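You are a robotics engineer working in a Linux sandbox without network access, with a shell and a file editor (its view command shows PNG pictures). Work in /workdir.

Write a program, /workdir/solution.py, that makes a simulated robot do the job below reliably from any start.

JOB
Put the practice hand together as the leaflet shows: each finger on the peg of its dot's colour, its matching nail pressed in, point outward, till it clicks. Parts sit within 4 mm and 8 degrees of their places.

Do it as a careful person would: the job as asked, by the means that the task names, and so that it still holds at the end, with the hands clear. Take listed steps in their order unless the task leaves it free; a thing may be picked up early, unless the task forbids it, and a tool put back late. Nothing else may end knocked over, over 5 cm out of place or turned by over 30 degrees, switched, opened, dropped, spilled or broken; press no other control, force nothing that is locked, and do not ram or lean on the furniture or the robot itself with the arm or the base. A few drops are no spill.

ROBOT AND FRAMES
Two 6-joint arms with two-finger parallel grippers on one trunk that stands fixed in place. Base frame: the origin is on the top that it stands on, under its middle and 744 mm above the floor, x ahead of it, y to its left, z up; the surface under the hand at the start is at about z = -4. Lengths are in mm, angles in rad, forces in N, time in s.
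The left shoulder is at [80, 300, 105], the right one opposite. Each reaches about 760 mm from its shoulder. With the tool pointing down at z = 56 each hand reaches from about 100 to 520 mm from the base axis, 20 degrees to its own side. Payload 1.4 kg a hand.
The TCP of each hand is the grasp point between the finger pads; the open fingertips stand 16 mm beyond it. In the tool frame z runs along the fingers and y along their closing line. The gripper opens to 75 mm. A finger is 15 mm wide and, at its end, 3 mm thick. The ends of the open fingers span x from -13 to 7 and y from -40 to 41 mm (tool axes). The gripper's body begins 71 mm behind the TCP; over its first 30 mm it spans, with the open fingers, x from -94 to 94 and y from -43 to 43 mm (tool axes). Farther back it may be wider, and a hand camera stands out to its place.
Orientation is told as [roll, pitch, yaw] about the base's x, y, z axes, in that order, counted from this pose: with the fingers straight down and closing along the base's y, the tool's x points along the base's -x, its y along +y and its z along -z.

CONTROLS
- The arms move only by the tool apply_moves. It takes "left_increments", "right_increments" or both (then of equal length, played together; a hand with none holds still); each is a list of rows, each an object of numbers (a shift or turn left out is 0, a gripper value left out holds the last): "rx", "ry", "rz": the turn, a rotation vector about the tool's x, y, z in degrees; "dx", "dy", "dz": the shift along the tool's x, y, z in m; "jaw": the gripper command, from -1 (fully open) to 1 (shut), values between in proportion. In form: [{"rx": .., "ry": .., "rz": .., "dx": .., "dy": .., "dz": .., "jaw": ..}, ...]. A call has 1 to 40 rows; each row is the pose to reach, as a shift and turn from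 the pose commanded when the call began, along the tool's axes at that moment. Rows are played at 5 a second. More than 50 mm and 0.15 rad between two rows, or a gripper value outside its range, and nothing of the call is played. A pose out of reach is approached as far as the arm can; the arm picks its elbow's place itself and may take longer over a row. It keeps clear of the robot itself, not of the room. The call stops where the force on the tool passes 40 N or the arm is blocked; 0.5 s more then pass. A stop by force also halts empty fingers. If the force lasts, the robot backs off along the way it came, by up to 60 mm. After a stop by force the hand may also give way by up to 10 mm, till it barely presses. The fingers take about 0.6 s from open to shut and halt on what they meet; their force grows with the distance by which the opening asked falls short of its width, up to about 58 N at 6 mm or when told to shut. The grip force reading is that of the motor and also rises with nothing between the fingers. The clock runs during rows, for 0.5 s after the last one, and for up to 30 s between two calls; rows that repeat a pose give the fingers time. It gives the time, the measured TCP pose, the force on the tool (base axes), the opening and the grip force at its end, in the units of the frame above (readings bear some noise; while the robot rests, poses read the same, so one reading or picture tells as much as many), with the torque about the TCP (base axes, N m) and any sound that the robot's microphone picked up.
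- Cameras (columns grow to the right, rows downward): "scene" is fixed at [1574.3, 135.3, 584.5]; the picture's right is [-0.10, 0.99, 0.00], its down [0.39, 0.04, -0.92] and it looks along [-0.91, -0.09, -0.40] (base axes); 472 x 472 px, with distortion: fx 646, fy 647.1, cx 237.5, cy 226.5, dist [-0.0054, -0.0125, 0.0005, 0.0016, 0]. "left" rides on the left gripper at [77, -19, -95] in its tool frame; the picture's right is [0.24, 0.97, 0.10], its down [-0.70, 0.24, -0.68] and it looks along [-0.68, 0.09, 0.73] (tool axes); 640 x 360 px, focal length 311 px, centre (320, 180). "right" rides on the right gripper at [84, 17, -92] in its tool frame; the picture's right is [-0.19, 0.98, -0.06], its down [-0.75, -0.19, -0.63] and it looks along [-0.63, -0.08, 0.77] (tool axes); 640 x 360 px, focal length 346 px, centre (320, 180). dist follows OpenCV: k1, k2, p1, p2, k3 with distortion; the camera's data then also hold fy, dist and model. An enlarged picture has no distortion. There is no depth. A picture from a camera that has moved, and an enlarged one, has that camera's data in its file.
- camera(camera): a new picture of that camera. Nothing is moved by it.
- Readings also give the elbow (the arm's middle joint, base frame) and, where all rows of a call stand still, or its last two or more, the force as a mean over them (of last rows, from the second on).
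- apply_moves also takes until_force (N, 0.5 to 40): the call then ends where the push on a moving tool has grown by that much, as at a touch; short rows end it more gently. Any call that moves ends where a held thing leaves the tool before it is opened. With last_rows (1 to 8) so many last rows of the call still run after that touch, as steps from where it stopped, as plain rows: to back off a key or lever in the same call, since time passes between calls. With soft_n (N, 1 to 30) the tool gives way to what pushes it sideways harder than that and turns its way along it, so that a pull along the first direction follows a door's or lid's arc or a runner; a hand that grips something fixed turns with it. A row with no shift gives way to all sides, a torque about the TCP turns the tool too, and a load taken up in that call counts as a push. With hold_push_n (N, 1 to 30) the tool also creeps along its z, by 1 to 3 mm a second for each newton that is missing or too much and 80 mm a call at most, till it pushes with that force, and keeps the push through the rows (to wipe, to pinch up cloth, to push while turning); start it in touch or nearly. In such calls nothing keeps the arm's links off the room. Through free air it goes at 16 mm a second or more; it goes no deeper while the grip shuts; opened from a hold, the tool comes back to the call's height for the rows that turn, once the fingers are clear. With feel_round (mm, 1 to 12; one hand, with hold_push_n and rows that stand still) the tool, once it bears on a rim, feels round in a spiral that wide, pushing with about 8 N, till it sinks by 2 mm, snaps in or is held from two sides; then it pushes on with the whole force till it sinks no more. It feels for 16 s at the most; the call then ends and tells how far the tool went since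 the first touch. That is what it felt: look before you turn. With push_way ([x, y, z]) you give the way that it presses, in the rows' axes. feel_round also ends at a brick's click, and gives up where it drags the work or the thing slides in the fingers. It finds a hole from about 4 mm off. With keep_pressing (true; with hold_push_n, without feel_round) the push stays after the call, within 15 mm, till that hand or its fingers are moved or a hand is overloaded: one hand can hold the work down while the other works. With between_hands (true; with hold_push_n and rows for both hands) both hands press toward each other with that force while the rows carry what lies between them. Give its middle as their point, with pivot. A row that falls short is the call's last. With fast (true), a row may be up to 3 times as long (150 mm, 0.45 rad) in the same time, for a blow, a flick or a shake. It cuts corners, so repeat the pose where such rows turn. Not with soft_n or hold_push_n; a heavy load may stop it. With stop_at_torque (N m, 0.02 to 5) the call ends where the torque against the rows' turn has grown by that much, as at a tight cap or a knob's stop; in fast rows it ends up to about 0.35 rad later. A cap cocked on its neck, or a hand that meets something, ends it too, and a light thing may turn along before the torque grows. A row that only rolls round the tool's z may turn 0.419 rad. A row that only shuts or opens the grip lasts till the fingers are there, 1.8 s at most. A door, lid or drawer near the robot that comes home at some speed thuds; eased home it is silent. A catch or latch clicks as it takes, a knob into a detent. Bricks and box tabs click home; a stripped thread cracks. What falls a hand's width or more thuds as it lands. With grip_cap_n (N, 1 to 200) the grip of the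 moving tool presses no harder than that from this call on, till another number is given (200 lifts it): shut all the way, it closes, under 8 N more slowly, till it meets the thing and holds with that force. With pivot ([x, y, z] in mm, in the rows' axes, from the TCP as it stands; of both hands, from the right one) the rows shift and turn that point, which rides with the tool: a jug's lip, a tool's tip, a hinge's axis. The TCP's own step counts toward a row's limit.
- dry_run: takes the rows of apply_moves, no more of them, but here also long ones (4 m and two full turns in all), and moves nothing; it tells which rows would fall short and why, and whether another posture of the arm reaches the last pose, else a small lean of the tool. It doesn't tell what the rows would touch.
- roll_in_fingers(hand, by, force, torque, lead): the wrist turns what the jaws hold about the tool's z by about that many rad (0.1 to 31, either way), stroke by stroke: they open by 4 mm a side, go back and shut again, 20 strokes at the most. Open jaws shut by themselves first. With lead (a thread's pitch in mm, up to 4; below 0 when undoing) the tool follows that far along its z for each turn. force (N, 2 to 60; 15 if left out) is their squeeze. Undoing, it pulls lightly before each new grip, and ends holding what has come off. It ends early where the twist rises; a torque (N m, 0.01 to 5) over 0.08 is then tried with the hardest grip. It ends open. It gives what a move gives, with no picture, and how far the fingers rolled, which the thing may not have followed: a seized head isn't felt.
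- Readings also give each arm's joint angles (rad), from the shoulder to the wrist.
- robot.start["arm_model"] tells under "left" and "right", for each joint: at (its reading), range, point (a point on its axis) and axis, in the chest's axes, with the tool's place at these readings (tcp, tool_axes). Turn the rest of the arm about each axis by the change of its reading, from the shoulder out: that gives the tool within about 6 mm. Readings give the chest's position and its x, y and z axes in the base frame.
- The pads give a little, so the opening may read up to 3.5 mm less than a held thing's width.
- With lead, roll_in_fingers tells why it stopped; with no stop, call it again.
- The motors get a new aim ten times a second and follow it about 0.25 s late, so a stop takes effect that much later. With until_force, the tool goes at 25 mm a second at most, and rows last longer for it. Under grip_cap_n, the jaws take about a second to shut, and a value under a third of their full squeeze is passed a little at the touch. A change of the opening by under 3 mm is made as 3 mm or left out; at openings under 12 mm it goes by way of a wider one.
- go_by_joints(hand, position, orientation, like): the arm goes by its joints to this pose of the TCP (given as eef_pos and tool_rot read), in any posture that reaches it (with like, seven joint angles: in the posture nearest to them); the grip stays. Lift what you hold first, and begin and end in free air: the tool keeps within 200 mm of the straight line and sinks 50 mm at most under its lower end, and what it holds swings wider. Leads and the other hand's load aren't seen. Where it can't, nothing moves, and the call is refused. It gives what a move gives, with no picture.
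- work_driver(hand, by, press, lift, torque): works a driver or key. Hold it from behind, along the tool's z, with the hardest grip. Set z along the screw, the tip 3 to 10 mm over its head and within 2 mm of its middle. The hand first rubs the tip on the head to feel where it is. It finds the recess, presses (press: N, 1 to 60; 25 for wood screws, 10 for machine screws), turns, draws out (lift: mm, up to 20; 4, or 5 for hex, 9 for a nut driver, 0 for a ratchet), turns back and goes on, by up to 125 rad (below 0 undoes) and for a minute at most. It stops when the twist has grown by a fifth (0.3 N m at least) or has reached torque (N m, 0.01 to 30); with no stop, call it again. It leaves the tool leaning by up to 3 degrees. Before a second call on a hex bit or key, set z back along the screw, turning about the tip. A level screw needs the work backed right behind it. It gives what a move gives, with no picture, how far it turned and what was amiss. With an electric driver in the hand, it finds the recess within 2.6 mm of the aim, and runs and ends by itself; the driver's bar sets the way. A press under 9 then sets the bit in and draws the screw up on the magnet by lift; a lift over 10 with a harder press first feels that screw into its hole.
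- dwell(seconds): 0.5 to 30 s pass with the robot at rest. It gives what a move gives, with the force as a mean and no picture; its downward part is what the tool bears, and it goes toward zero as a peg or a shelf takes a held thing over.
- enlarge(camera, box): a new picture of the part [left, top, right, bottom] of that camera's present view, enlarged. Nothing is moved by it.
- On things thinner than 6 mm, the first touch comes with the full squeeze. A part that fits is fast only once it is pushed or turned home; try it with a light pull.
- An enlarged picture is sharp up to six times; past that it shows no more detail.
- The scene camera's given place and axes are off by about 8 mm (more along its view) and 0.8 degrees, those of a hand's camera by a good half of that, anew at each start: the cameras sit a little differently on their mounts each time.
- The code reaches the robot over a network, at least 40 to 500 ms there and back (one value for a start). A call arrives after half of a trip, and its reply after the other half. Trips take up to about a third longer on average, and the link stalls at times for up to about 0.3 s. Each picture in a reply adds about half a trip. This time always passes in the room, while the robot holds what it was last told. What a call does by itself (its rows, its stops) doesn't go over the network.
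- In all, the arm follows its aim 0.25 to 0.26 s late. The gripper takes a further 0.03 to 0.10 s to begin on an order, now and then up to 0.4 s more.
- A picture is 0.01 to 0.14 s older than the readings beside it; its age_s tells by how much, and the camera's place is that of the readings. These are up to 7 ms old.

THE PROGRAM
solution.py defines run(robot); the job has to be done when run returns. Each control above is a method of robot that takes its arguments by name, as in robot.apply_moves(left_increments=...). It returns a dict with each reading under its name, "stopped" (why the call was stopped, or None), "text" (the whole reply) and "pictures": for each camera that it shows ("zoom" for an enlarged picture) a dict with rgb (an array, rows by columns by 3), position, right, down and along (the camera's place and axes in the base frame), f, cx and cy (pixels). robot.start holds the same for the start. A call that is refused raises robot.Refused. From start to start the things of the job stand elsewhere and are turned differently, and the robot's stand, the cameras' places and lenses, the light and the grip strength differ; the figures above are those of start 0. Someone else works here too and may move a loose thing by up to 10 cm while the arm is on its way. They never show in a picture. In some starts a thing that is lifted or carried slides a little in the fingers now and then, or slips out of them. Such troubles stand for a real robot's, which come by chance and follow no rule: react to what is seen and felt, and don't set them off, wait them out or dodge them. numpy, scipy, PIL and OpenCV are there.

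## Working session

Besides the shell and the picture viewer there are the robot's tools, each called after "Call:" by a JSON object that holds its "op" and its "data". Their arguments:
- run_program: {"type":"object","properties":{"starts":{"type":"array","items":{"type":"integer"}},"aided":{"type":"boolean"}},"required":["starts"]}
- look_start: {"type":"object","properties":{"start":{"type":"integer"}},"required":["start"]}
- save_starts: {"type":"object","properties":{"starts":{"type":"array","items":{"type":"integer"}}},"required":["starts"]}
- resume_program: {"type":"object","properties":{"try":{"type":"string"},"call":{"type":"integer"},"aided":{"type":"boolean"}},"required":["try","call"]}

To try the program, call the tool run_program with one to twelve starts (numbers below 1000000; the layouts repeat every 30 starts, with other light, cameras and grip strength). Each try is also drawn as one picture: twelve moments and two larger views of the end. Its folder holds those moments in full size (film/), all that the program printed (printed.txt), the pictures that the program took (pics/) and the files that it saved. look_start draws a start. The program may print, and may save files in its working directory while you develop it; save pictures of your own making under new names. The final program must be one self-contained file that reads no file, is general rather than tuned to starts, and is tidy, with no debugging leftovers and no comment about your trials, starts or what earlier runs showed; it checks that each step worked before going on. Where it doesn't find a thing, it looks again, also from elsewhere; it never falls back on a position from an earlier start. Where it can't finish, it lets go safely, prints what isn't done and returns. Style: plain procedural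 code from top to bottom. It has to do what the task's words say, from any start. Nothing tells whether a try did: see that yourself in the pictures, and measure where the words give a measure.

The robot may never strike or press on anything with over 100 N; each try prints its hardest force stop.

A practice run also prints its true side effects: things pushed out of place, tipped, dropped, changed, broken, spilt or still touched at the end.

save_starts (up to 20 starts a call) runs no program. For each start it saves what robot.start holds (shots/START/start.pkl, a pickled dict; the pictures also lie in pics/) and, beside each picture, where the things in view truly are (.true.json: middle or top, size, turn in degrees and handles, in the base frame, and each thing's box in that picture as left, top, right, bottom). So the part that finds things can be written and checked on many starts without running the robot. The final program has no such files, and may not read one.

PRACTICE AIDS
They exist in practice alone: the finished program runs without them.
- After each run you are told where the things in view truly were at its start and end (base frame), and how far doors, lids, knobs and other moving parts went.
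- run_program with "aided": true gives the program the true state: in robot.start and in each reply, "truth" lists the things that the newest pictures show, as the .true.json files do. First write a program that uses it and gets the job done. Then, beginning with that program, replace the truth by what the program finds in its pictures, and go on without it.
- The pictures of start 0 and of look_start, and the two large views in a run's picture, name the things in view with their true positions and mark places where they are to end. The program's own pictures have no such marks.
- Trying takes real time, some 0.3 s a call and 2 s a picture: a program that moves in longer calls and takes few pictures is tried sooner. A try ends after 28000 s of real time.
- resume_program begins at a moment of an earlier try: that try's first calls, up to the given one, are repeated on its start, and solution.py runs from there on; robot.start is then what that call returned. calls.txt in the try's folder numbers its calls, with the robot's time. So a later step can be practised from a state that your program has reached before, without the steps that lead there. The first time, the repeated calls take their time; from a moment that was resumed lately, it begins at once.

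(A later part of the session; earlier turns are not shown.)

```bash
cd /workdir; cat dev/core/30_arm.py dev/core/40_outline.py
```

```text
# ---------------------------------------------------------------- the arms
# A posture is: azimuth, shoulder (from upright), elbow, wrist pitch, wrist side, roll.

USEFUL_RANGE = [-2, -0.4, 0.2, -2, -1.4, -3], [2, 2, 3, 2, 1.4, 3]  # elbow bent, hand over the table


def read_tool(reply, hand):
    rotation = Rotation.from_euler('xyz', reply[hand + '_tool_rot']).as_matrix()
    return pose(rotation, reply[hand + '_eef_pos']) @ DOWN


def describe_arm(start, hand):
    model = start['arm_model'][hand]
    lift = np.array([0, 0, start['chest position'][2]])
    point, axis = np.array(model['point']) + lift, np.array(model['axis'])
    tool = pose(np.array(model['tool_axes']).T, np.array(model['tcp']) + lift)
    wrist = point[6] + axis[6] * ((point[5] - point[6]) @ axis[6])
    arm = dict(foot=np.r_[point[0, :2], point[1, 2]], out=np.linalg.norm(point[1, :2] - point[0, :2]),
               lengths=np.linalg.norm([point[3] - point[1], point[4] - point[3], wrist - point[4]], axis=1),
               wrist=moved(np.linalg.inv(tool), wrist))
    used = [0, 1, 3, 4, 5, 6]
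    sense = np.sign([axis[0, 2], 1, 1, 1, axis[5] @ np.cross(wrist - point[4], axis[4]), -axis[6] @ tool[:3, 2]])
    room = np.array(model['range'])[used] - np.array(model['at'])[used, None]
    arm['range'] = np.clip(np.sort(posture(arm, tool)[:, None] + sense[:, None] * room).T, *USEFUL_RANGE).T
    picture = start['pictures'][hand]
    axes = Rotation.from_matrix(np.c_[picture['right'], picture['down'], picture['along']]).as_matrix()
    arm['mount'] = np.linalg.inv(read_tool(start, hand)) @ pose(axes, picture['position'])
    return arm


def posture(arm, tool, stretch=False):
    """The posture in which the arm reads this tool pose. If it is too far: None, or the arm stretched."""
    wrist = moved(tool, arm['wrist']) - arm['foot']
    azimuth = np.arctan2(wrist[1], wrist[0])
    flat = at(yaw=-azimuth)[:3, :3]
    (r, _, z), (x, _, along) = flat @ wrist, (flat @ tool[:3, :3]).T
    upper, fore, neck = arm['lengths']
    side, slope = np.arcsin(np.clip(along[1], -1, 1)), np.pi - np.arctan2(along[0], -along[2])
    r, z = r - arm['out'] - neck * np.sin(slope), z - neck * np.cos(slope)
    span = np.hypot(r, z)
    if stretch:
        span = min(span, upper + fore - 0.01)
    if not abs(upper - fore) < span < upper + fore:
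        return None
    shoulder = np.arctan2(r, z) - np.arccos((upper ** 2 + span ** 2 - fore ** 2) / (2 * upper * span))
    elbow = np.pi - np.arccos((upper ** 2 + fore ** 2 - span ** 2) / (2 * upper * fore))
    x = x @ (turn(1, slope) @ turn(0, -side))[:3, :3]
    return np.array([azimuth, shoulder, elbow, slope - shoulder - elbow, side, np.arctan2(-x[1], x[0])])


def skeleton(arm, q):
    """The tool pose of a posture, and a point on each joint's axis with that axis."""
    T = at(*arm['foot'], q[0])
    points, axes = [T[:3, 3]], [T[:3, 2]]
    T = T @ at(arm['out'])
    for angle, length in zip(q[1:4], arm['lengths']):
        points.append(T[:3, 3])
        axes.append(T[:3, 1])
        T = T @ twist([length * np.sin(angle), 0, length * np.cos(angle), 0, angle, 0])
    T = T @ turn(0, -q[4])
    tool = T @ at(yaw=-q[5]) @ at(*-arm['wrist'])
    return tool, np.array(points + [T[:3, 3]] * 2), np.array(axes + [-T[:3, 0], -T[:3, 2]])


def weight_torque(points, axes, place):
    """The torque on each joint, in N m, of one newton that pulls down at a place."""
    lever = place - points
    return (lever[:, 0] * axes[:, 1] - lever[:, 1] * axes[:, 0]) / 1000


def true_skeleton(hand, q, x=None):
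    """Where the arm truly is when it reads this posture."""
    arm, error = ARMS[hand], unknowns(hand, x)
    tool, points, axes = skeleton(arm, q)
    loads = ((1, 10, (points[1] + points[2]) / 2), (2, 10, (points[2] + points[3]) / 2),
             (3, 4, points[4]), (5, 8, moved(tool, (-35, 0, -100))))
    torque = sum(n * weight_torque(points, axes, place) * (np.arange(6) <= joint) for joint, n, place in loads)
    tool, points, axes = skeleton(arm, q + error[JOINTS] + np.repeat(FLEX + error[SAG], 3) * torque)
    stand = at(*arm['foot']) @ twist(error[BASE]) @ at(*-arm['foot'])
    return stand @ tool @ twist(error[WOBBLE]), moved(stand, points), axes


def within_range(arm, q, spare):
    return q is not None and (q > arm['range'][:, 0] + spare).all() and (q < arm['range'][:, 1] - spare).all()


def reach(hand, tool, spare=0.04):
    """The posture that truly puts the tool at a pose, or None if the joints cannot take it."""
    arm, guess = ARMS[hand], tool
    if np.linalg.norm(moved(tool, arm['wrist']) - arm['foot']) > arm['out'] + arm['lengths'].sum() + 25:
        return None
    for _ in range(3):
        q = posture(arm, guess, stretch=True)
        if not within_range(arm, q, -0.25):
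            return None
        guess = tool @ np.linalg.inv(true_skeleton(hand, q)[0]) @ guess
    q = posture(arm, guess)
    return q if within_range(arm, q, spare) else None


# ---------------------------------------------------------------- what is believed

# An arm's unknown errors: joint zeros, stand, sag, camera bracket, and what is left in one posture.
JOINTS, BASE, SAG, LENS, WOBBLE = slice(0, 6), slice(6, 12), slice(12, 14), slice(14, 20), slice(20, 26)
FLEX = np.array([0.001, 0.014])  # rad per N m, of the large joints and of the wrist
WOBBLE_SPREAD = [.4, .4, .3, .002, .002, .0025]
ARM_SPREAD = ([.01, .012, .012, .045, .03, .04] + [10, 6, 8, .005, .017, .004] + [.0004, .003]
              + [4.5, 4.5, 6, .004, .004, .004] + WOBBLE_SPREAD)
PARTS = [colour + kind for kind in (' finger', ' nail') for colour in COLOURS]
NAMES = ['board', 'holder', 'leaflet'] + PARTS
SHAPES = {name: shape_of(name) for name in NAMES}


def begin_belief():
    spreads = {'left': ARM_SPREAD, 'right': ARM_SPREAD, 'size': [.05, .05], **{name: [0] * 6 for name in NAMES}}
    ends = np.cumsum([len(s) for s in spreads.values()])
    BELIEF['slot'] = {key: np.arange(end - len(s), end) for (key, s), end in zip(spreads.items(), ends)}
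    BELIEF['x'] = np.zeros(ends[-1])
    BELIEF['cov'] = np.diag(np.concatenate(list(spreads.values())) ** 2)
    BELIEF['floor'], BELIEF['table'] = TALLEST, []
    for record in (THINGS, DONE, TRIED, SOUNDS):
        record.clear()
    MISSING.update(dict.fromkeys(NAMES, 0))


def unknowns(key, x=None):
    return (BELIEF['x'] if x is None else x)[BELIEF['slot'][key]]


def size_of(name, x=None):
    """The kit has one size, the leaflet another."""
    return 1 + unknowns('size', x)[int(name == 'leaflet')]


def restart(slot, spread):
    BELIEF['x'][slot] = BELIEF['cov'][slot] = BELIEF['cov'][:, slot] = 0
    BELIEF['cov'][slot, slot] = np.square(spread)


def put(name, parent, local, spread):
    """Believe that a thing has this pose on the table (parent None), on a thing or in a hand."""
    THINGS[name] = dict(parent=parent, local=local)
    restart(BELIEF['slot'][name], 0)
    loosen(name, spread)


def loosen(name, spread):
    """Allow for shifts and turns of a thing: in the axes of the tool that holds it, or across, along and up."""
    slot, parent, local = BELIEF['slot'][name], THINGS[name]['parent'], THINGS[name]['local']
    axes = np.kron(np.eye(2), (local if parent in HANDS else at(yaw=-heading(local)) @ local)[:3, :3])
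    BELIEF['cov'][np.ix_(slot, slot)] += axes.T * np.square(spread) @ axes


def local_pose(name, x=None):
    return THINGS[name]['local'] @ twist(unknowns(name, x))


def place_of(name, x=None):
    """The map from the shape of a hand or a thing to the world: its pose, with the kit's size."""
    if name in HANDS:
        return true_skeleton(name, ARMS[name]['q'], x)[0]
    parent = THINGS[name]['parent']
    T = place_of(parent, x) @ local_pose(name, x) if parent else local_pose(name, x)
    return T if parent in NAMES else T @ scaled(size_of(name, x))


def carriers(name):
    """The thing itself and all that carries it."""
    return [name] + carriers(THINGS[name]['parent']) if name in THINGS else [name] if name else []


def riders(name):
    """The thing itself and all that it carries."""
    return [other for other in THINGS if name in carriers(other)]


# ---------------------------------------------------------------- measuring by outlines

def tones(rgb):
    """Two hues and a brightness, whose differences do not depend on the light."""
    r, g, b = np.moveaxis(np.log(np.asarray(rgb, np.float32) + 14), -1, 0)
    return np.stack([(r - b) * .707, (r + b - 2 * g) * .408, (r + g + b) * .2], -1)


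TONE = tones(list(PAINT.values()))


def pixels(picture, points):
    """Where points of the camera's frame show in a picture."""
    return points[..., :2] / np.maximum(points[..., 2:], 1) * picture['f'] + picture['middle']


def rays(picture, uv):
    return np.c_[(uv - picture['middle']) / picture['f'], np.ones(len(uv))]


def camera_pose(view, x=None):
    hand = view['hand']
    return place_of(hand, x) @ ARMS[hand]['mount'] @ twist(unknowns(hand, x)[LENS])


def in_camera(view, name, x=None):
    return np.linalg.solve(camera_pose(view, x), place_of(name, x))


def develop(picture):
    return dict(rgb=picture['rgb'], f=picture['f'], middle=np.array([picture['cx'], picture['cy']]) - 0.5,
                size=np.array(picture['rgb'].shape[1::-1]))


def take_view(robot, hand):
    restart(BELIEF['slot'][hand][WOBBLE], WOBBLE_SPREAD)
    picture = develop(listen(robot.camera(camera=hand))['pictures'][hand])
    return dict(hand=hand, pictures=[picture])


def enlarge(robot, view, middle, half_height):
    """Add to a view the enlarged picture around a pixel."""
    size = view['pictures'][0]['size']
    half = size / size[1] * np.clip(half_height, size[1] / 12, size[1] / 2)
    middle = np.clip(middle, half, size - half)
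    box = [int(round(v)) for v in np.r_[middle - half, middle + half]]
    view['pictures'].append(develop(listen(robot.enlarge(camera=view['hand'], box=box))['pictures']['zoom']))


def enlarge_on(robot, view, points, border):
    """Add to a view the enlarged picture that holds some places, with a border in mm."""
    picture, seen = view['pictures'][0], moved(np.linalg.inv(camera_pose(view)), points)
    uv = pixels(picture, seen)
    half = np.ptp(uv, axis=0) / 2 + border * picture['f'] / max(seen[:, 2].mean(), 50)
    enlarge(robot, view, (uv.min(0) + uv.max(0)) / 2, max(half[0] * 9 / 16, half[1]))


def pieces_shown(picture, bodies):
    """The pieces of bodies, each (pieces, pose in the camera), that lie in a picture's field."""
    shown = []
    for index, (pieces, T) in enumerate(bodies):
        back = np.linalg.inv(T)
        for piece in pieces:
            seen = moved(T, piece['corners'])
            uv = pixels(picture, seen)
            if seen[:, 2].max() > 15 and (uv.max(0) > 0).all() and (uv.min(0) < picture['size']).all():
                shown.append((index, piece, back, uv, seen[:, 2]))
    return shown


def first_hits(picture, uv, shown):
    """The paint, the owner and the depth of what each of these pixels shows."""
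    way, depth = rays(picture, uv), np.full(len(uv), np.inf)
    paint, owner = np.zeros(len(uv), int), np.full(len(uv), -1)
    for index, piece, back, corners, _ in shown:
        near = np.flatnonzero(((uv >= corners.min(0)) & (uv <= corners.max(0))).all(1))
        if len(near):
            slope = way[near] @ (piece['faces'][:, :3] @ back[:3, :3]).T + 1e-12
            cut = -(piece['faces'] @ back[:, 3]) / slope
            enter, leave = np.where(slope < 0, cut, 0).max(1), np.where(slope > 0, cut, np.inf).min(1)
            hit = (enter < leave) & (enter - piece['lead'] < depth[near])
            near = near[hit]
            depth[near], paint[near], owner[near] = enter[hit] - piece['lead'], piece['paint'], index
    return paint, owner, depth


def outline(picture, bodies, wanted):
    """Points along the visible outlines of the first `wanted` bodies, each (pieces, pose in the camera).

    A row holds: the point on its body, its pixel, the outward normal, the body, the trust, and
    the paints inside and outside.
    """
    shown, rows = pieces_shown(picture, bodies), [np.zeros((0, 10))]
    for index, piece, _, uv, depth in shown:
        if index >= wanted or piece['trust'] == 0:
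            continue
        i = cv2.convexHull(uv.astype(np.float32), returnPoints=False)[:, 0]
        j = np.roll(i, -1)
        length = np.linalg.norm(uv[j] - uv[i], axis=1) * (np.minimum(depth[i], depth[j]) > 10)
        begin = np.r_[0, np.cumsum(length)]
        step = np.clip(begin[-1] / 20, 2, 6)
        along = np.arange(step / 2, begin[-1], step)
        side = np.searchsorted(begin, along, side='right') - 1
        i, j, share = i[side], j[side], (along - begin[side]) / length[side]
        run = uv[j] - uv[i]
        deep = (share * depth[i] / (share * depth[i] + (1 - share) * depth[j]))[:, None]
        rows.append(np.c_[piece['corners'][i] * (1 - deep) + piece['corners'][j] * deep,
                          uv[i] + share[:, None] * run, run[:, ::-1] * [1, -1] / length[side, None],
                          np.tile([index, piece['trust'], piece['paint']], (len(i), 1))])
    rows = np.vstack(rows)
    rows = rows[((rows[:, 3:5] > 4) & (rows[:, 3:5] < picture['size'] - 5)).all(1)]
    probes = np.vstack([rows[:, 3:5] + k * rows[:, 5:7] for k in (-1.0, 0.3, 2.5)])
    paint, owner, _ = (a.reshape(3, -1) for a in first_hits(picture, probes, shown))
    keep = (owner[0] == rows[:, 7]) & (paint[0] == rows[:, 9]) & (paint[1] == paint[2])
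    keep &= np.linalg.norm(TONE[paint[0]] - TONE[paint[2]], axis=1) > 0.12
    return np.c_[rows, paint[2]][keep]


def edges(soft, rows, span):
    """How far along its normal each outline point's edge shows, in pixels, and how clearly."""
    steps, each = np.arange(-span - 4, span + 5), np.arange(len(rows))
    grid = (rows[:, None, 3:5] + steps[:, None] * rows[:, None, 5:7]).astype(np.float32)
    rgb = cv2.remap(soft, grid, None, cv2.INTER_LINEAR, borderMode=cv2.BORDER_REPLICATE)
    contrast = TONE[rows[:, 9].astype(int)] - TONE[rows[:, 10].astype(int)]
    level = np.einsum('nsk,nk->ns', tones(rgb), contrast / (contrast ** 2).sum(1, keepdims=True))
    level = (level[:, :-2] + level[:, 1:-1] + level[:, 2:]) / 3
    fall = level[:, 1:-5] - level[:, 5:-1]
    best = np.argmax(fall * (1 - 0.4 * (steps[4:-4] / span) ** 2), axis=1)
    near = rgb[each[:, None], best[:, None] + np.arange(9)]
    level = np.einsum('nsk,nk->ns', near, near[:, 1:3].mean(1) - near[:, 6:8].mean(1))
    slope = level[:, :-2] - level[:, 2:]
    peak = np.argmax(slope[:, 1:-1], axis=1) + 1
    a, b, c = slope[each, peak - 1], slope[each, peak], slope[each, peak + 1]
    offset = best - span + peak - 3 + np.clip(0.5 * (a - c) / np.minimum(a - 2 * b + c, -1e-6), -1, 1)
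    strength = fall[each, best] * (best > 0) * (best < 2 * span)
    return offset, np.where(strength > 0.2, np.minimum(2 * strength, 1), 0)


def sensitivity(view, name):
    """The unknowns that move a thing in a camera's frame, and how each changes its pose there."""
    slot = np.sort(np.concatenate([BELIEF['slot'][key] for key in {view['hand'], 'size', *carriers(name)}]))
    nudged = BELIEF['x'] + 1e-5 * np.eye(len(BELIEF['x']))[slot]
    change = np.array([in_camera(view, name, x) for x in nudged]) - in_camera(view, name)
    return slot, change[:, :3].reshape(-1, 12).T / 1e-5


def scene_of(view, names, x=None):
    return [(jaw_shape(ARMS[name]['opening']) if name in HANDS else SHAPES[name][0], in_camera(view, name, x))
            for name in names]


def doubt_of(view, name):
    """How far, in mm, a thing may show from where it is expected in a view."""
    slot, link = sensitivity(view, name)
    corners = corners_of(name) if name in NAMES else np.zeros((1, 3))
    J = np.einsum('ijs,nj->nis', link.reshape(3, 4, -1)[:2], np.c_[corners, np.ones(len(corners))])
    return 1 + 2.5 * np.sqrt(((J @ BELIEF['cov'][np.ix_(slot, slot)]) * J).sum((1, 2)).mean())


def fit(view, names, doubt, guess=None):
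    """Fit things to a view, from the belief or a guess that has them up to `doubt` mm off.

    Gives the new mean and covariance, and the share of each thing's outline that was found.
    """
    start, cov = BELIEF['x'], BELIEF['cov']
    x, links = start if guess is None else guess, [sensitivity(view, name) for name in names]
    bodies = names + [other for other in [*HANDS, *THINGS] if other not in names]
    softs = [cv2.GaussianBlur(p['rgb'].astype(np.float32), (0, 0), 0.8) for p in view['pictures']]
    for width in [doubt] + [w for w in doubt * 0.62 ** np.arange(12) if w > 0.5] + [0.4, 0.4]:
        scene = scene_of(view, bodies, x)
        H, g, tally = np.zeros_like(cov), np.zeros_like(x), np.zeros((len(names), 2))
        for picture, soft in zip(view['pictures'], softs):
            found = outline(picture, scene, len(names))
            for index, (slot, link) in enumerate(links):
                rows = found[found[:, 7] == index]
                if not len(rows):
                    continue
                seen = moved(scene[index][1], rows[:, :3])
                zoom = picture['f'] / seen[:, 2]
                trust = rows[:, 8] * np.where((rows[:, 2] < 4.5) & (names[index] in NAMES), 0.5, 1)
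                noise = np.hypot(0.5, 0.1 * zoom / trust)
                span = int(np.clip(np.median(np.maximum(width * zoom, 2.5 * noise)), 3, 90))
                offset, clear = edges(soft, rows, span)
                weight = 0.1 * clear * trust / noise ** 2
                weight /= (1 + (offset / np.maximum(1.5 * noise, 0.5 * span * (width > 0.5))) ** 2) ** 2
                normal = rows[:, 5:7]
                slope = zoom[:, None] * np.c_[normal, -(normal * seen[:, :2]).sum(1) / seen[:, 2]]
                J = (slope[:, :, None] * np.c_[rows[:, :3], np.ones(len(rows))][:, None]).reshape(-1, 12) @ link
                H[np.ix_(slot, slot)] += J.T @ (J * weight[:, None])
                g[slot] += J.T @ (weight * offset)
                tally[index] += trust @ ((clear > 0) & (abs(offset) < 2.2 * noise)), trust.sum()
        gain = np.linalg.solve(np.eye(len(x)) + cov @ H, cov)
        x = start + gain @ (g + H @ (x - start))
    shares = {name: good / count for name, (good, count) in zip(names, tally) if count > 8}
    return x, (gain + gain.T) / 2, shares


def enough(name):
    """The share of its outline that has to show for a thing to count as seen."""
    return 0.45 if carriers(name)[-1] in HANDS else {'finger': 0.7, 'nail': 0.6}.get(name.split()[-1], 0.5)


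def measure(view, names, least=None):
    """Update the belief by those of the things that a view confirms, and give their names."""
    names = list(names)
    while names:
        x, cov, shares = fit(view, names, min(max(doubt_of(view, name) for name in names), 25))
        unseen = [name for name in shares if shares[name] < (least or enough(name))]
        if not unseen:
            BELIEF.update(x=x, cov=cov)
            return list(shares)
        names.remove(min(unseen, key=shares.get))
    return []
```

```bash
cd /workdir; cat dev/core/45_search.py dev/core/50_room.py
```

```text
# ---------------------------------------------------------------- finding things by their colours

ALIKE = {'jaw': 'black', 'dim': 'black', 'white': 'grey', 'slot': 'skin'}
KIND = np.array([PAINTS.index(ALIKE.get(paint, paint)) for paint in PAINTS])
VIVID, HIDDEN = [PAINTS.index(colour) for colour in COLOURS], len(PAINTS)
ON_TABLE, FALLEN = [60, 60, .2, .002, .002, .3], [60, 60, .5, .05, .1, .3]  # how unsure a new find's pose is
FLOORS = {None: 0.0, 'board': PLATE_TOP, 'holder': 5.1}  # what a part may lie on, and its height
# A thing is looked for at patches of one paint: their middles on the thing, and their areas in mm2.
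MARKS = {'board': [(-14, 57, 35)], 'holder': [(0, 0, 5)], 'leaflet': [on_leaflet(126, 70), on_leaflet(-20, 70)]}
AREAS = {'board': (3000, 20000), 'holder': (5000, 30000), 'leaflet': (400, 8000),
         'finger': (500, 6000), 'nail': (60, 1200)}


def sharpen(view):
    """Join a view's enlarged pictures into one large picture with the colours of the whole."""
    whole = view['pictures'][0]
    large = dict(f=3 * whole['f'], middle=3 * whole['middle'] + 1, size=3 * whole['size'])
    rgb = cv2.resize(whole['rgb'], None, fx=3, fy=3)
    large['rgb'] = rgb.copy()
    for tile in view['pictures'][1:]:
        zoom = large['f'] / tile['f']
        paste = np.c_[zoom * np.eye(2), large['middle'] - zoom * tile['middle']]
        part, cover = (cv2.warpAffine(image, paste, rgb.shape[1::-1])
                       for image in (tile['rgb'], np.full(tile['rgb'].shape[:2], 255, np.uint8)))
        part, inside = part[cover == 255], cover == 255
        large['rgb'][inside] = np.minimum(part * np.median((rgb[inside] + 1.0) / (part + 1.0), axis=0), 255)
    view['pictures'] = [large]
    view['kinds'] = kinds_seen(view)
    return view


def kinds_seen(view):
    """The kind of paint that each pixel shows, in the light that the table tells. The jaws hide some."""
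    picture = view['pictures'][0]
    tone = tones(cv2.GaussianBlur(picture['rgb'], (0, 0), 1.0))
    some, table = tone[::8, ::8].reshape(-1, 3), TONE[0]
    for _ in range(4):
        table = np.average(some, 0, np.exp(-(((some - table) / [.1, .07, .3]) ** 2).sum(1)) + 1e-9)
    glossy = tones(np.array([PAINT[colour] for colour in COLOURS]) * 0.85 + 55)
    known = np.vstack([TONE, glossy]) + np.float32((table - TONE[0]) * [.5, .3, 1])
    known[0] = table
    kinds = np.r_[KIND, VIVID][np.argmax(tone @ known.T - (known ** 2).sum(1) / 2, axis=2)].astype(np.uint8)
    return blot_out(view, kinds, HANDS, KIND)


def blot_out(view, kinds, names, which, border=1):
    """A copy of a view's kinds of paint in which the pieces of some kinds of these things are hidden."""
    picture, cover = view['pictures'][0], np.zeros_like(kinds)
    for _, piece, _, uv, depth in pieces_shown(picture, scene_of(view, names)):
        if KIND[piece['paint']] in which:
            hull = cv2.convexHull(np.clip(uv, -20000, 20000).astype(np.int32))
            cv2.fillConvexPoly(cover, hull, 1)
            cv2.polylines(cover, [hull], True, 1, int(2 * border * picture['f'] / max(depth.mean(), 100)) + 1)
    return np.where((cover > 0) & np.isin(kinds, which), HIDDEN, kinds).astype(np.uint8)


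def kinds_at(view, uv):
    return cv2.remap(view['kinds'], uv.astype(np.float32), None, cv2.INTER_NEAREST, borderValue=HIDDEN)


def overview(robot, hand):
    """A view that is sharp all over, for finding things."""
    view = take_view(robot, hand)
    measure(view, [hand])
    size = view['pictures'][0]['size']
    for tile in itertools.product((1, 3, 5), repeat=2):
        enlarge(robot, view, size * tile / 6, size[1] / 6)
    return sharpen(view)


def telling(name, kinds):
    """The kinds of paint as they count for finding a thing: to a part, black and grey are just ground."""
    return kinds * ~np.isin(kinds, [PAINTS.index('black'), PAINTS.index('grey')]) if name in PARTS else kinds


def pattern(name, lie):
    """Points on and around a thing that lies like this, seen from above, and their kinds of paint."""
    lens, above = dict(f=2000, middle=np.full(2, 500), size=np.full(2, 1000)), DOWN @ at(z=-2000)
    bodies = [(SHAPES[name][0], above @ lie)]
    bodies += [(SHAPES[other][0], above @ lie @ np.linalg.solve(place_of(name), place_of(other)))
               for other in riders(name) if other != name]
    corners = pixels(lens, moved(above @ lie, corners_of(name)))
    step = max(np.ptp(corners, axis=0).max() / 90, 1)
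    grid = np.stack(np.meshgrid(*map(np.arange, corners.min(0) - 12 * step, corners.max(0) + 12 * step, [step] * 2)), -1)
    paint, owner, depth = first_hits(lens, grid.reshape(-1, 2), pieces_shown(lens, bodies))
    points = moved(np.linalg.inv(above), rays(lens, grid.reshape(-1, 2)) * np.minimum(depth, 2000)[:, None])
    away = cv2.distanceTransform((owner < 0).astype(np.uint8).reshape(grid.shape[:2]), cv2.DIST_L2, 3).ravel()
    kinds = telling(name, KIND[paint])
    groups = np.where(np.isin(kinds, VIVID), VIVID[0], kinds)
    usable = (owner >= 0) | ((away > 5 / step) & (away < 5 / step + 5) & (name != 'leaflet'))
    members = [np.flatnonzero(usable & (groups == group)) for group in np.unique(groups)]
    picks = [CHANCE.choice(group, 80) for group in members if len(group) * step ** 2 > 40]
    return points[picks, :], kinds[np.array(picks)]


def likeness(view, points, kinds, spots):
    """How well a pattern fits a view at each of some spots: x, y, z, yaw and size."""
    flat = (points[..., 0] + 1j * points[..., 1]).ravel() * np.exp(1j * spots[:, 3:4])
    world = np.stack([flat.real, flat.imag, points[..., 2].ravel() + 0 * flat.real], -1) * spots[:, None, 4:]
    uv = pixels(view['pictures'][0], moved(np.linalg.inv(camera_pose(view)), world + spots[:, None, :3]))
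    seen = kinds_at(view, uv).reshape(-1, *kinds.shape)
    shares = (seen == kinds).mean(2) / np.maximum((seen != HIDDEN).mean(2), 0.6)
    return (shares + 0.05).prod(1) ** (1 / len(kinds)) - 0.05


def blobs(view, name, kind, areas):
    """The patches of a kind of paint that may be this thing: their pixel and what lies under them."""
    picture, camera = view['pictures'][0], camera_pose(view)
    mask = cv2.morphologyEx((view['kinds'] == kind).astype(np.uint8), cv2.MORPH_OPEN, np.ones((3, 3)))
    _, _, stats, middles = cv2.connectedComponentsWithStats(mask)
    fall = np.maximum(-rays(picture, middles) @ camera[2, :3], 0.01)
    area = stats[:, cv2.CC_STAT_AREA] * (camera[2, 3] / picture['f']) ** 2 / fall ** 3
    middles = middles[(area > areas[0]) & (area < areas[1])]
    large = [other for other in THINGS if other not in PARTS and name in PARTS]
    plates = [(pieces[:1], T) for pieces, T in scene_of(view, large)]
    under = [(large + [None])[owner] for owner in first_hits(picture, middles, pieces_shown(picture, plates))[1]]
    return [(middle, floor) for middle, floor in zip(middles, under) if floor in FLOORS]


def best_spot(view, model, spots, spread):
    """Breed spots from those where a pattern fits best. Gives the best one and how well it fits."""
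    for shrink in (1, 1, 1, 0.8, 0.6, 0.4, 0.3, 0.2, 0):
        scores = likeness(view, *model, spots)
        best = spots[np.argsort(-scores)[:5]]
        spots = np.vstack([best, CHANCE.normal(np.repeat(best, 20, axis=0), spread * shrink)])
        if scores.max() < 0.5 - 0.4 * shrink:
            break
    return best[0], scores.max()


def lies(name, parent):
    """The poses in which a thing may rest on a level top, the usual one first."""
    if name not in PARTS:
        return [np.eye(4)]
    if name.endswith('finger'):
        tumbles = [turn(1, quarters * np.pi / 2) for quarters in range(4)]
    else:
        tumbles = [turn(0, 0.26)] + [turn(1, roll) for roll in (np.pi, 0.72, -0.72, np.pi / 2, -np.pi / 2)]
    rests = [at(z=-moved(T, skin_of(name))[:, 2].min()) @ T for T in tumbles]
    return [at(z=STAND_FLOOR - FLOORS[parent])] * (parent == 'holder') + rests


def likely_places(view, name, fallen):
    """Where a view may show a thing, the likeliest first: what it lies on, its pose, and how unsure that is."""
    colour, sort = name.split()[0], name.split()[-1]
    camera, size = camera_pose(view), size_of(name)
    spread = np.array([4, 4, 0, 0.1, 0.01] if name in PARTS else [14, 14, 0, 0.1, 0.02])
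    kind = PAINTS.index({'nail': colour, 'holder': 'grey'}.get(sort, 'skin'))
    view = dict(view, kinds=telling(name, view['kinds']))
    if fallen:
        known = [other for other in THINGS if not MISSING.keys() & carriers(other)]
        view['kinds'] = blot_out(view, view['kinds'], known, [kind, PAINTS.index('skin')], 2)
    patches, places = blobs(view, name, kind, AREAS[sort]), []
    for parent in dict.fromkeys(floor for _, floor in patches):
        for number, lie in enumerate(lies(name, parent)[:None if fallen else 1]):
            model, marks = pattern(name, lie), moved(lie, MARKS.get(name) or [middle_of(name)])
            doubt = np.multiply(FALLEN, [1, 1, 6, 3, 3, 1]) if fallen and parent else FALLEN if number else ON_TABLE
            for middle in (middle for middle, floor in patches if floor == parent):
                way, spots = camera[:3, :3] @ rays(view['pictures'][0], middle[None])[0], []
                for mark, yaw in itertools.product(marks, np.arange(36) * np.pi / 18):
                    mark = moved(at(z=FLOORS[parent], yaw=yaw), mark) * size
                    x, y, _ = camera[:3, 3] + way * (mark[2] - camera[2, 3]) / way[2] - mark
                    spots.append([x, y, FLOORS[parent] * size, yaw, size])
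                spot, score = best_spot(view, model, np.array(spots), spread)
                for flip in (0, np.pi) if name in PARTS else (0,):
                    T = at(*spot[:4]) @ scaled(size) @ at(*marks[0], flip) @ at(*-marks[0]) @ lie
                    places.append((score, parent, T, doubt))
    least = 0.45 if fallen else 0.7 if name == 'holder' else 0.58
    places = sorted((place for place in places if place[0] > least), key=lambda place: -place[0])
    places = [place[1:] for place in places[:20 if fallen else 6]]
    if fallen and seat_of(name)[0] in THINGS:
        places.insert(0, (seat_of(name)[0], seat_pose(name) @ scaled(size), [.5, .5, 3, .03, .03, .03]))
    return places


def places_in_jaws(name):
    """How a held part may sit now: as believed, or squared up between the jaws, by its width or its height."""
    hand, local = THINGS[name]['parent'], local_pose(name)
    middle, along = moved(local, middle_of(name) * size_of(name) + 2.5 * UP * name.endswith('nail')), local[:3, 1]
    pivot = middle + along * (along @ ((0, 0, 11) - middle))
    poses = [local]
    for axis in np.vstack([local[:3, ::2].T, -local[:3, ::2].T]):
        if axis[1] > 0.3:
            square = unit(np.cross(axis, (0, 1, 0)) + 1e-9) * np.arccos(min(axis[1], 1))
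            poses += [twist([*pivot * (1, 0, 1), 0, swing, 0]) @ twist([0, 0, 0, *square]) @ at(*-pivot) @ local
                      for swing in (0, -0.35, 0.35)]
    slid = [(hand, place_of(hand) @ T @ scaled(size_of(name)), [4, .7, 4, .1, .15, .08]) for T in poses]
    return [(hand, place_of(name), None)] + slid


def misfit(view, name, x):
    """How far a part's colour shows where it should not, or fails to show. Another part's colour counts most."""
    picture, bodies = view['pictures'][0], scene_of(view, dict.fromkeys([name, *HANDS, *THINGS]), x)
    corners = pixels(picture, moved(bodies[0][1], corners_of(name)))
    uv = np.stack(np.meshgrid(*np.linspace(corners.min(0), corners.max(0), 90).T), -1)
    paint, owner, _ = first_hits(picture, uv.reshape(-1, 2), pieces_shown(picture, bodies))
    seen, colour = kinds_at(view, uv).ravel(), PAINTS.index(name.split()[0])
    wrong = ((paint == colour) != (seen == colour)) * (5 if name.endswith('finger') else 2)
    wrong += 10 * (np.isin(seen, VIVID) & (seen != colour))
    own = (owner == 0) & (seen != HIDDEN)
    return wrong[own].sum() / max(own.sum(), 1)


def choose(view, name, places):
    """Fit a thing to a view from each of some places, and believe the best fit if it is good enough.

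    A place without a spread refines the present belief. A later place has to fit clearly better.
    """
    belief, things = dict(BELIEF), dict(THINGS)
    best = -np.inf, belief, things
    for parent, T, spread in places:
        BELIEF.update(x=belief['x'].copy(), cov=belief['cov'].copy())
        local = rigid(np.linalg.solve(place_of(parent), T) if parent else T)
        if spread is not None:
            put(name, parent, local, spread)
        guess = BELIEF['x'].copy()
        guess[BELIEF['slot'][name]] = untwist(np.linalg.solve(THINGS[name]['local'], local))
        x, cov, shares = fit(view, [name], 5 if name in PARTS else 20, guess)
        share = shares.get(name, 0) - 0.05 * (spread is not None)
        wrong = misfit(view, name, x) if name in PARTS else 0
        another = name.endswith('finger') and parent not in HANDS and wrong > 0.3
        if share > max(enough(name), best[0] + wrong + 0.01) and not another:
            best = share - wrong, dict(x=x, cov=cov), dict(THINGS)
        THINGS.clear()
        THINGS.update(things)
    BELIEF.update(best[1])
    THINGS.update(best[2])
    return best[2] is not things


def find(view, name):
    """Look for a thing all over a view. A part that has gone missing may lie any way up."""
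    if name in MISSING:
        fallen = name in PARTS and (name in THINGS or MISSING[name] > 3)
        return choose(view, name, likely_places(view, name, fallen))
    places = []
    for parent, T, spread in likely_places(view, name, False):
        shifts = np.linalg.norm(moved(T - place_of(name), corners_of(name)), axis=1)
        unmoved = parent == THINGS[name]['parent'] and shifts.max() < doubt_of(view, name) + 3
        if np.linalg.norm((T - place_of(name))[:3, 3]) < 250:
            places.append((parent, T, None if unmoved else spread))
    return choose(view, name, places)
# ---------------------------------------------------------------- keeping clear

TALLEST = 285  # till the leaflet is found, the hands stay above this height
GRIPPER = np.array([(x, y, -85, 16) for x in (-80, -55, -30, -5) for y in (-30, 0, 30)]
                   + [(-44, 0, -120, 38), (-44, 0, -165, 42)])  # balls: x, y, z, radius
ROUGH_HAND = np.vstack([GRIPPER, (0, 0, -25, 50), (70, 0, -100, 45)])


def jaw_points(opening):
    """Points on both faces of both jaws, closest together at the tips."""
    cuts = jaw_cuts(opening)
    share = np.interp(np.linspace(0, 1, 15) ** 1.7 * 82, JAW_TIP - cuts[0, :, 0, 2], range(len(JAW)))
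    low, part = share.astype(int), (share % 1)[:, None, None]
    cuts = cuts[:, low] * (1 - part) + cuts[:, low + 1] * part
    return np.linspace(cuts[:, :, ::2], cuts[:, :, 1::2], 7).reshape(-1, 3)


@functools.lru_cache(None)
def corners_of(name):
    return np.vstack([piece['corners'] for piece in SHAPES[name][1]])


@functools.lru_cache(None)
def skin_of(name):
    return np.unique(np.vstack([piece['corners'] for piece in SHAPES[name][0]]), axis=0)


def seat_pose(name):
    parent, local = seat_of(name)
    return rigid(place_of(parent) @ local)


def middle_of(name):
    return (corners_of(name).min(0) + corners_of(name).max(0)) / 2


def held_by(hand):
    return next((name for name in THINGS if THINGS[name]['parent'] == hand), None)


def hand_balls(hand, opening):
    """Balls that fill a hand, in the tool frame."""
    points, stalk = jaw_points(opening), np.linspace(ARMS[hand]['mount'][:3, 3], (-10, 0, -135), 5)
    heels = [(-85, side * (opening / 2 + 15), -62, 20) for side in (-1, 1)]
    return np.vstack([np.c_[points, np.maximum(-0.15 * points[:, 2] - 2, 0)], np.c_[stalk, [19] * 5], heels, GRIPPER])


def present_balls(hand):
    """Balls that fill a hand as it is now, and the part that it holds."""
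    name, balls = held_by(hand), hand_balls(hand, ARMS[hand]['opening'])
    if name is None:
        return balls
    skin = moved(local_pose(name), skin_of(name) * size_of(name))
    return np.vstack([balls, np.c_[skin, np.zeros(len(skin))]])


def placed(T, balls):
    return np.c_[moved(T, balls[:, :3]), balls[:, 3]]


def apart(balls, others):
    return (cdist(balls[:, :3], others[:, :3]) - balls[:, 3:] - others[:, 3]).min()


def arm_balls(hand, q, balls, first=2):
    """The balls of a hand and of its arm from a joint outward, in the world."""
    tool, points, _ = true_skeleton(hand, q)
    links = np.linspace(points[first:4], points[first + 1:5], 6)[2:].reshape(-1, 3)
    return np.vstack([placed(tool, balls), np.c_[links, [45] * len(links)]])


def surroundings(hand, without=(), parked=True):
    """What a hand has to keep clear of: the faces of convex pieces, and the other arm's balls."""
    fixed = [block((50, 50, 0), (42, 42, 75)), block((22, 22, 0), (22, 22, 1000))]
    for arm in ARMS.values():
        foot = arm['foot'] * [1, 1, 0]
        fixed += [block((42, 105, 0), (42, 105, 30)) + foot, block((50, 50, 0), (50, 50, 150)) + foot]
    if 'leaflet' in THINGS:  # it stands with its back to a wall
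        fixed.append(moved(place_of('leaflet') @ at(0, 285), block((1000, 200, 0), (1000, 200, 1000))))
    faces = [solid(corners, 'black')['faces'] for corners in fixed]
    for name in THINGS:
        if name not in without and carriers(name)[-1] not in HANDS:
            T = place_of(name)
            faces += [piece['faces'] @ np.linalg.inv(T) * np.linalg.norm(T[:3, 0]) for piece in SHAPES[name][1]]
    other = other_hand(hand)
    balls = arm_balls(other, ARMS[other]['rest' if parked else 'q'], ROUGH_HAND, 1)
    starts = np.cumsum([0] + [len(piece) for piece in faces[:-1]])
    return dict(faces=np.vstack(faces), starts=starts, balls=balls, floor=BELIEF['floor'])


def gap(room, balls):
    """The least distance from some balls to the surroundings."""
    heights = room['faces'][:, :3] @ balls[:, :3].T + room['faces'][:, 3:]
    gaps = np.vstack([np.maximum.reduceat(heights, room['starts']), balls[:, 2] - room['floor']])
    return min((gaps - balls[:, 3]).min(), apart(room['balls'], balls) - 25)


def clearance(hand, q, room, balls):
    return gap(room, arm_balls(hand, q, balls))


def beyond_work(balls):
    """How far some balls stand out of the part of the table that the robot and the things take up."""
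    taken = [arm['foot'][:2] + (x, y) for arm in ARMS.values() for x in (-40, 400) for y in (-40, 40)]
    sides = ConvexHull(taken + BELIEF['table']).equations
    return (balls[:, :2] @ sides[:, :2].T + sides[:, 2] + balls[:, 3:]).max()


def between(hand, a, b, length=34.0, angle=0.125):
    """Postures from a to b, so close that the tool goes no more than a length and an angle."""
    tools = [skeleton(ARMS[hand], q)[0] for q in np.linspace(a, b, 9)]
    steps = np.array([untwist(np.linalg.solve(A, B)) for A, B in zip(tools, tools[1:])])
    count = 8 * (np.linalg.norm(steps.reshape(-1, 2, 3), axis=2) / [length, angle]).max()
    return list(np.linspace(a, b, int(count) + 2)[1:])


def route(hand, goal):
    """The corners of a free way through the joints to a posture."""
    arm, room, balls = ARMS[hand], surroundings(hand, parked=False), present_balls(hand)
    ends = [arm['q'], goal]
    tools = [true_skeleton(hand, q)[0] for q in ends]
    gaps = [clearance(hand, q, room, balls) for q in ends]
    ways = [[]]
    for lift in (25, 60, 110):
        over = [reach(hand, at(z=lift) @ tool) for tool in tools]
        ways += [way for way in (over[:1], over[1:], over) if all(q is not None for q in way)]
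    for lift in (0.2, 0.45, 0.8):
        over = [np.maximum(q - [0, lift, 0, 0, 0, 0], arm['range'][:, 0] + 0.05) for q in ends]
        ways += [over[:1], over[1:], over]
    ways += [[np.r_[q[0], arm['rest'][1:4], q[4:]] for q in ends], [arm['rest']]]
    for spread in np.linspace(0.15, 0.7, 150):
        near = np.linspace(*ends, 5)[[1, 3]] + CHANCE.normal(0, spread, (2, 6))
        ways.append(list(np.clip(near, arm['range'][:, 0] + 0.05, arm['range'][:, 1] - 0.05)))
    for wanted in (20, 8):
        for way in ways:
            corners = [ends[0]] + way + [goal]
            steps = (q for a, b in zip(corners, corners[1:]) for q in between(hand, a, b, 14, 0.1))
            if all(clearance(hand, q, room, balls) >= min(wanted, *(
                    g - 1 + 1.5 * wanted * abs(q - end).max() for g, end in zip(gaps, ends))) for q in steps):
                return corners[1:]
    raise RuntimeError('no free way for the %s hand' % hand)


def best_posture(hand, costs, *arguments):
    """Search at random for the posture whose costs add up to the least. Gives it and that sum."""
    low, high = (ARMS[hand]['range'] + [0.08, -0.08]).T
    best, least = ARMS[hand]['q'], np.inf
    for spread in np.r_[np.zeros(1500), np.geomspace(0.5, 0.02, 1500)]:
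        q = np.clip(CHANCE.normal(best, spread), low, high) if spread else CHANCE.uniform(low, high)
        for total in itertools.accumulate(costs(hand, q, *arguments)):
            if total >= least:
                break
        else:
            best, least = q, total
    return best, least


def view_costs(hand, q, target, distance, here, room, balls):
    camera = skeleton(ARMS[hand], q)[0] @ ARMS[hand]['mount']
    sight = target - camera[:3, 3]
    yield 8 * (1 - unit(sight) @ camera[:3, :3] @ [0, -0.14, 0.99]) + 2 * (1 + unit(sight)[2])
    yield 5 * np.log(np.linalg.norm(sight) / distance) ** 2 + (np.linalg.norm(camera[:3, 3] - here) < distance / 4)
    yield 0.05 * abs(q - ARMS[hand]['q']).max() + 0.1 * q[4] ** 2
    body, line = arm_balls(hand, q, balls), np.c_[np.linspace(camera[:3, 3], target, 20), np.zeros(20)]
    yield not BELIEF['floor'] and gap(room, line[:14]) < 5
    yield 0 if gap(room, body) > 25 and beyond_work(body) < 100 else np.inf


def vantage(hand, target, distance):
    """A new posture from which the hand's camera looks down at a place as well as it can."""
    here = (place_of(hand) @ ARMS[hand]['mount'])[:3, 3]
    return best_posture(hand, view_costs, target, distance, here, surroundings(hand), present_balls(hand))[0]
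```

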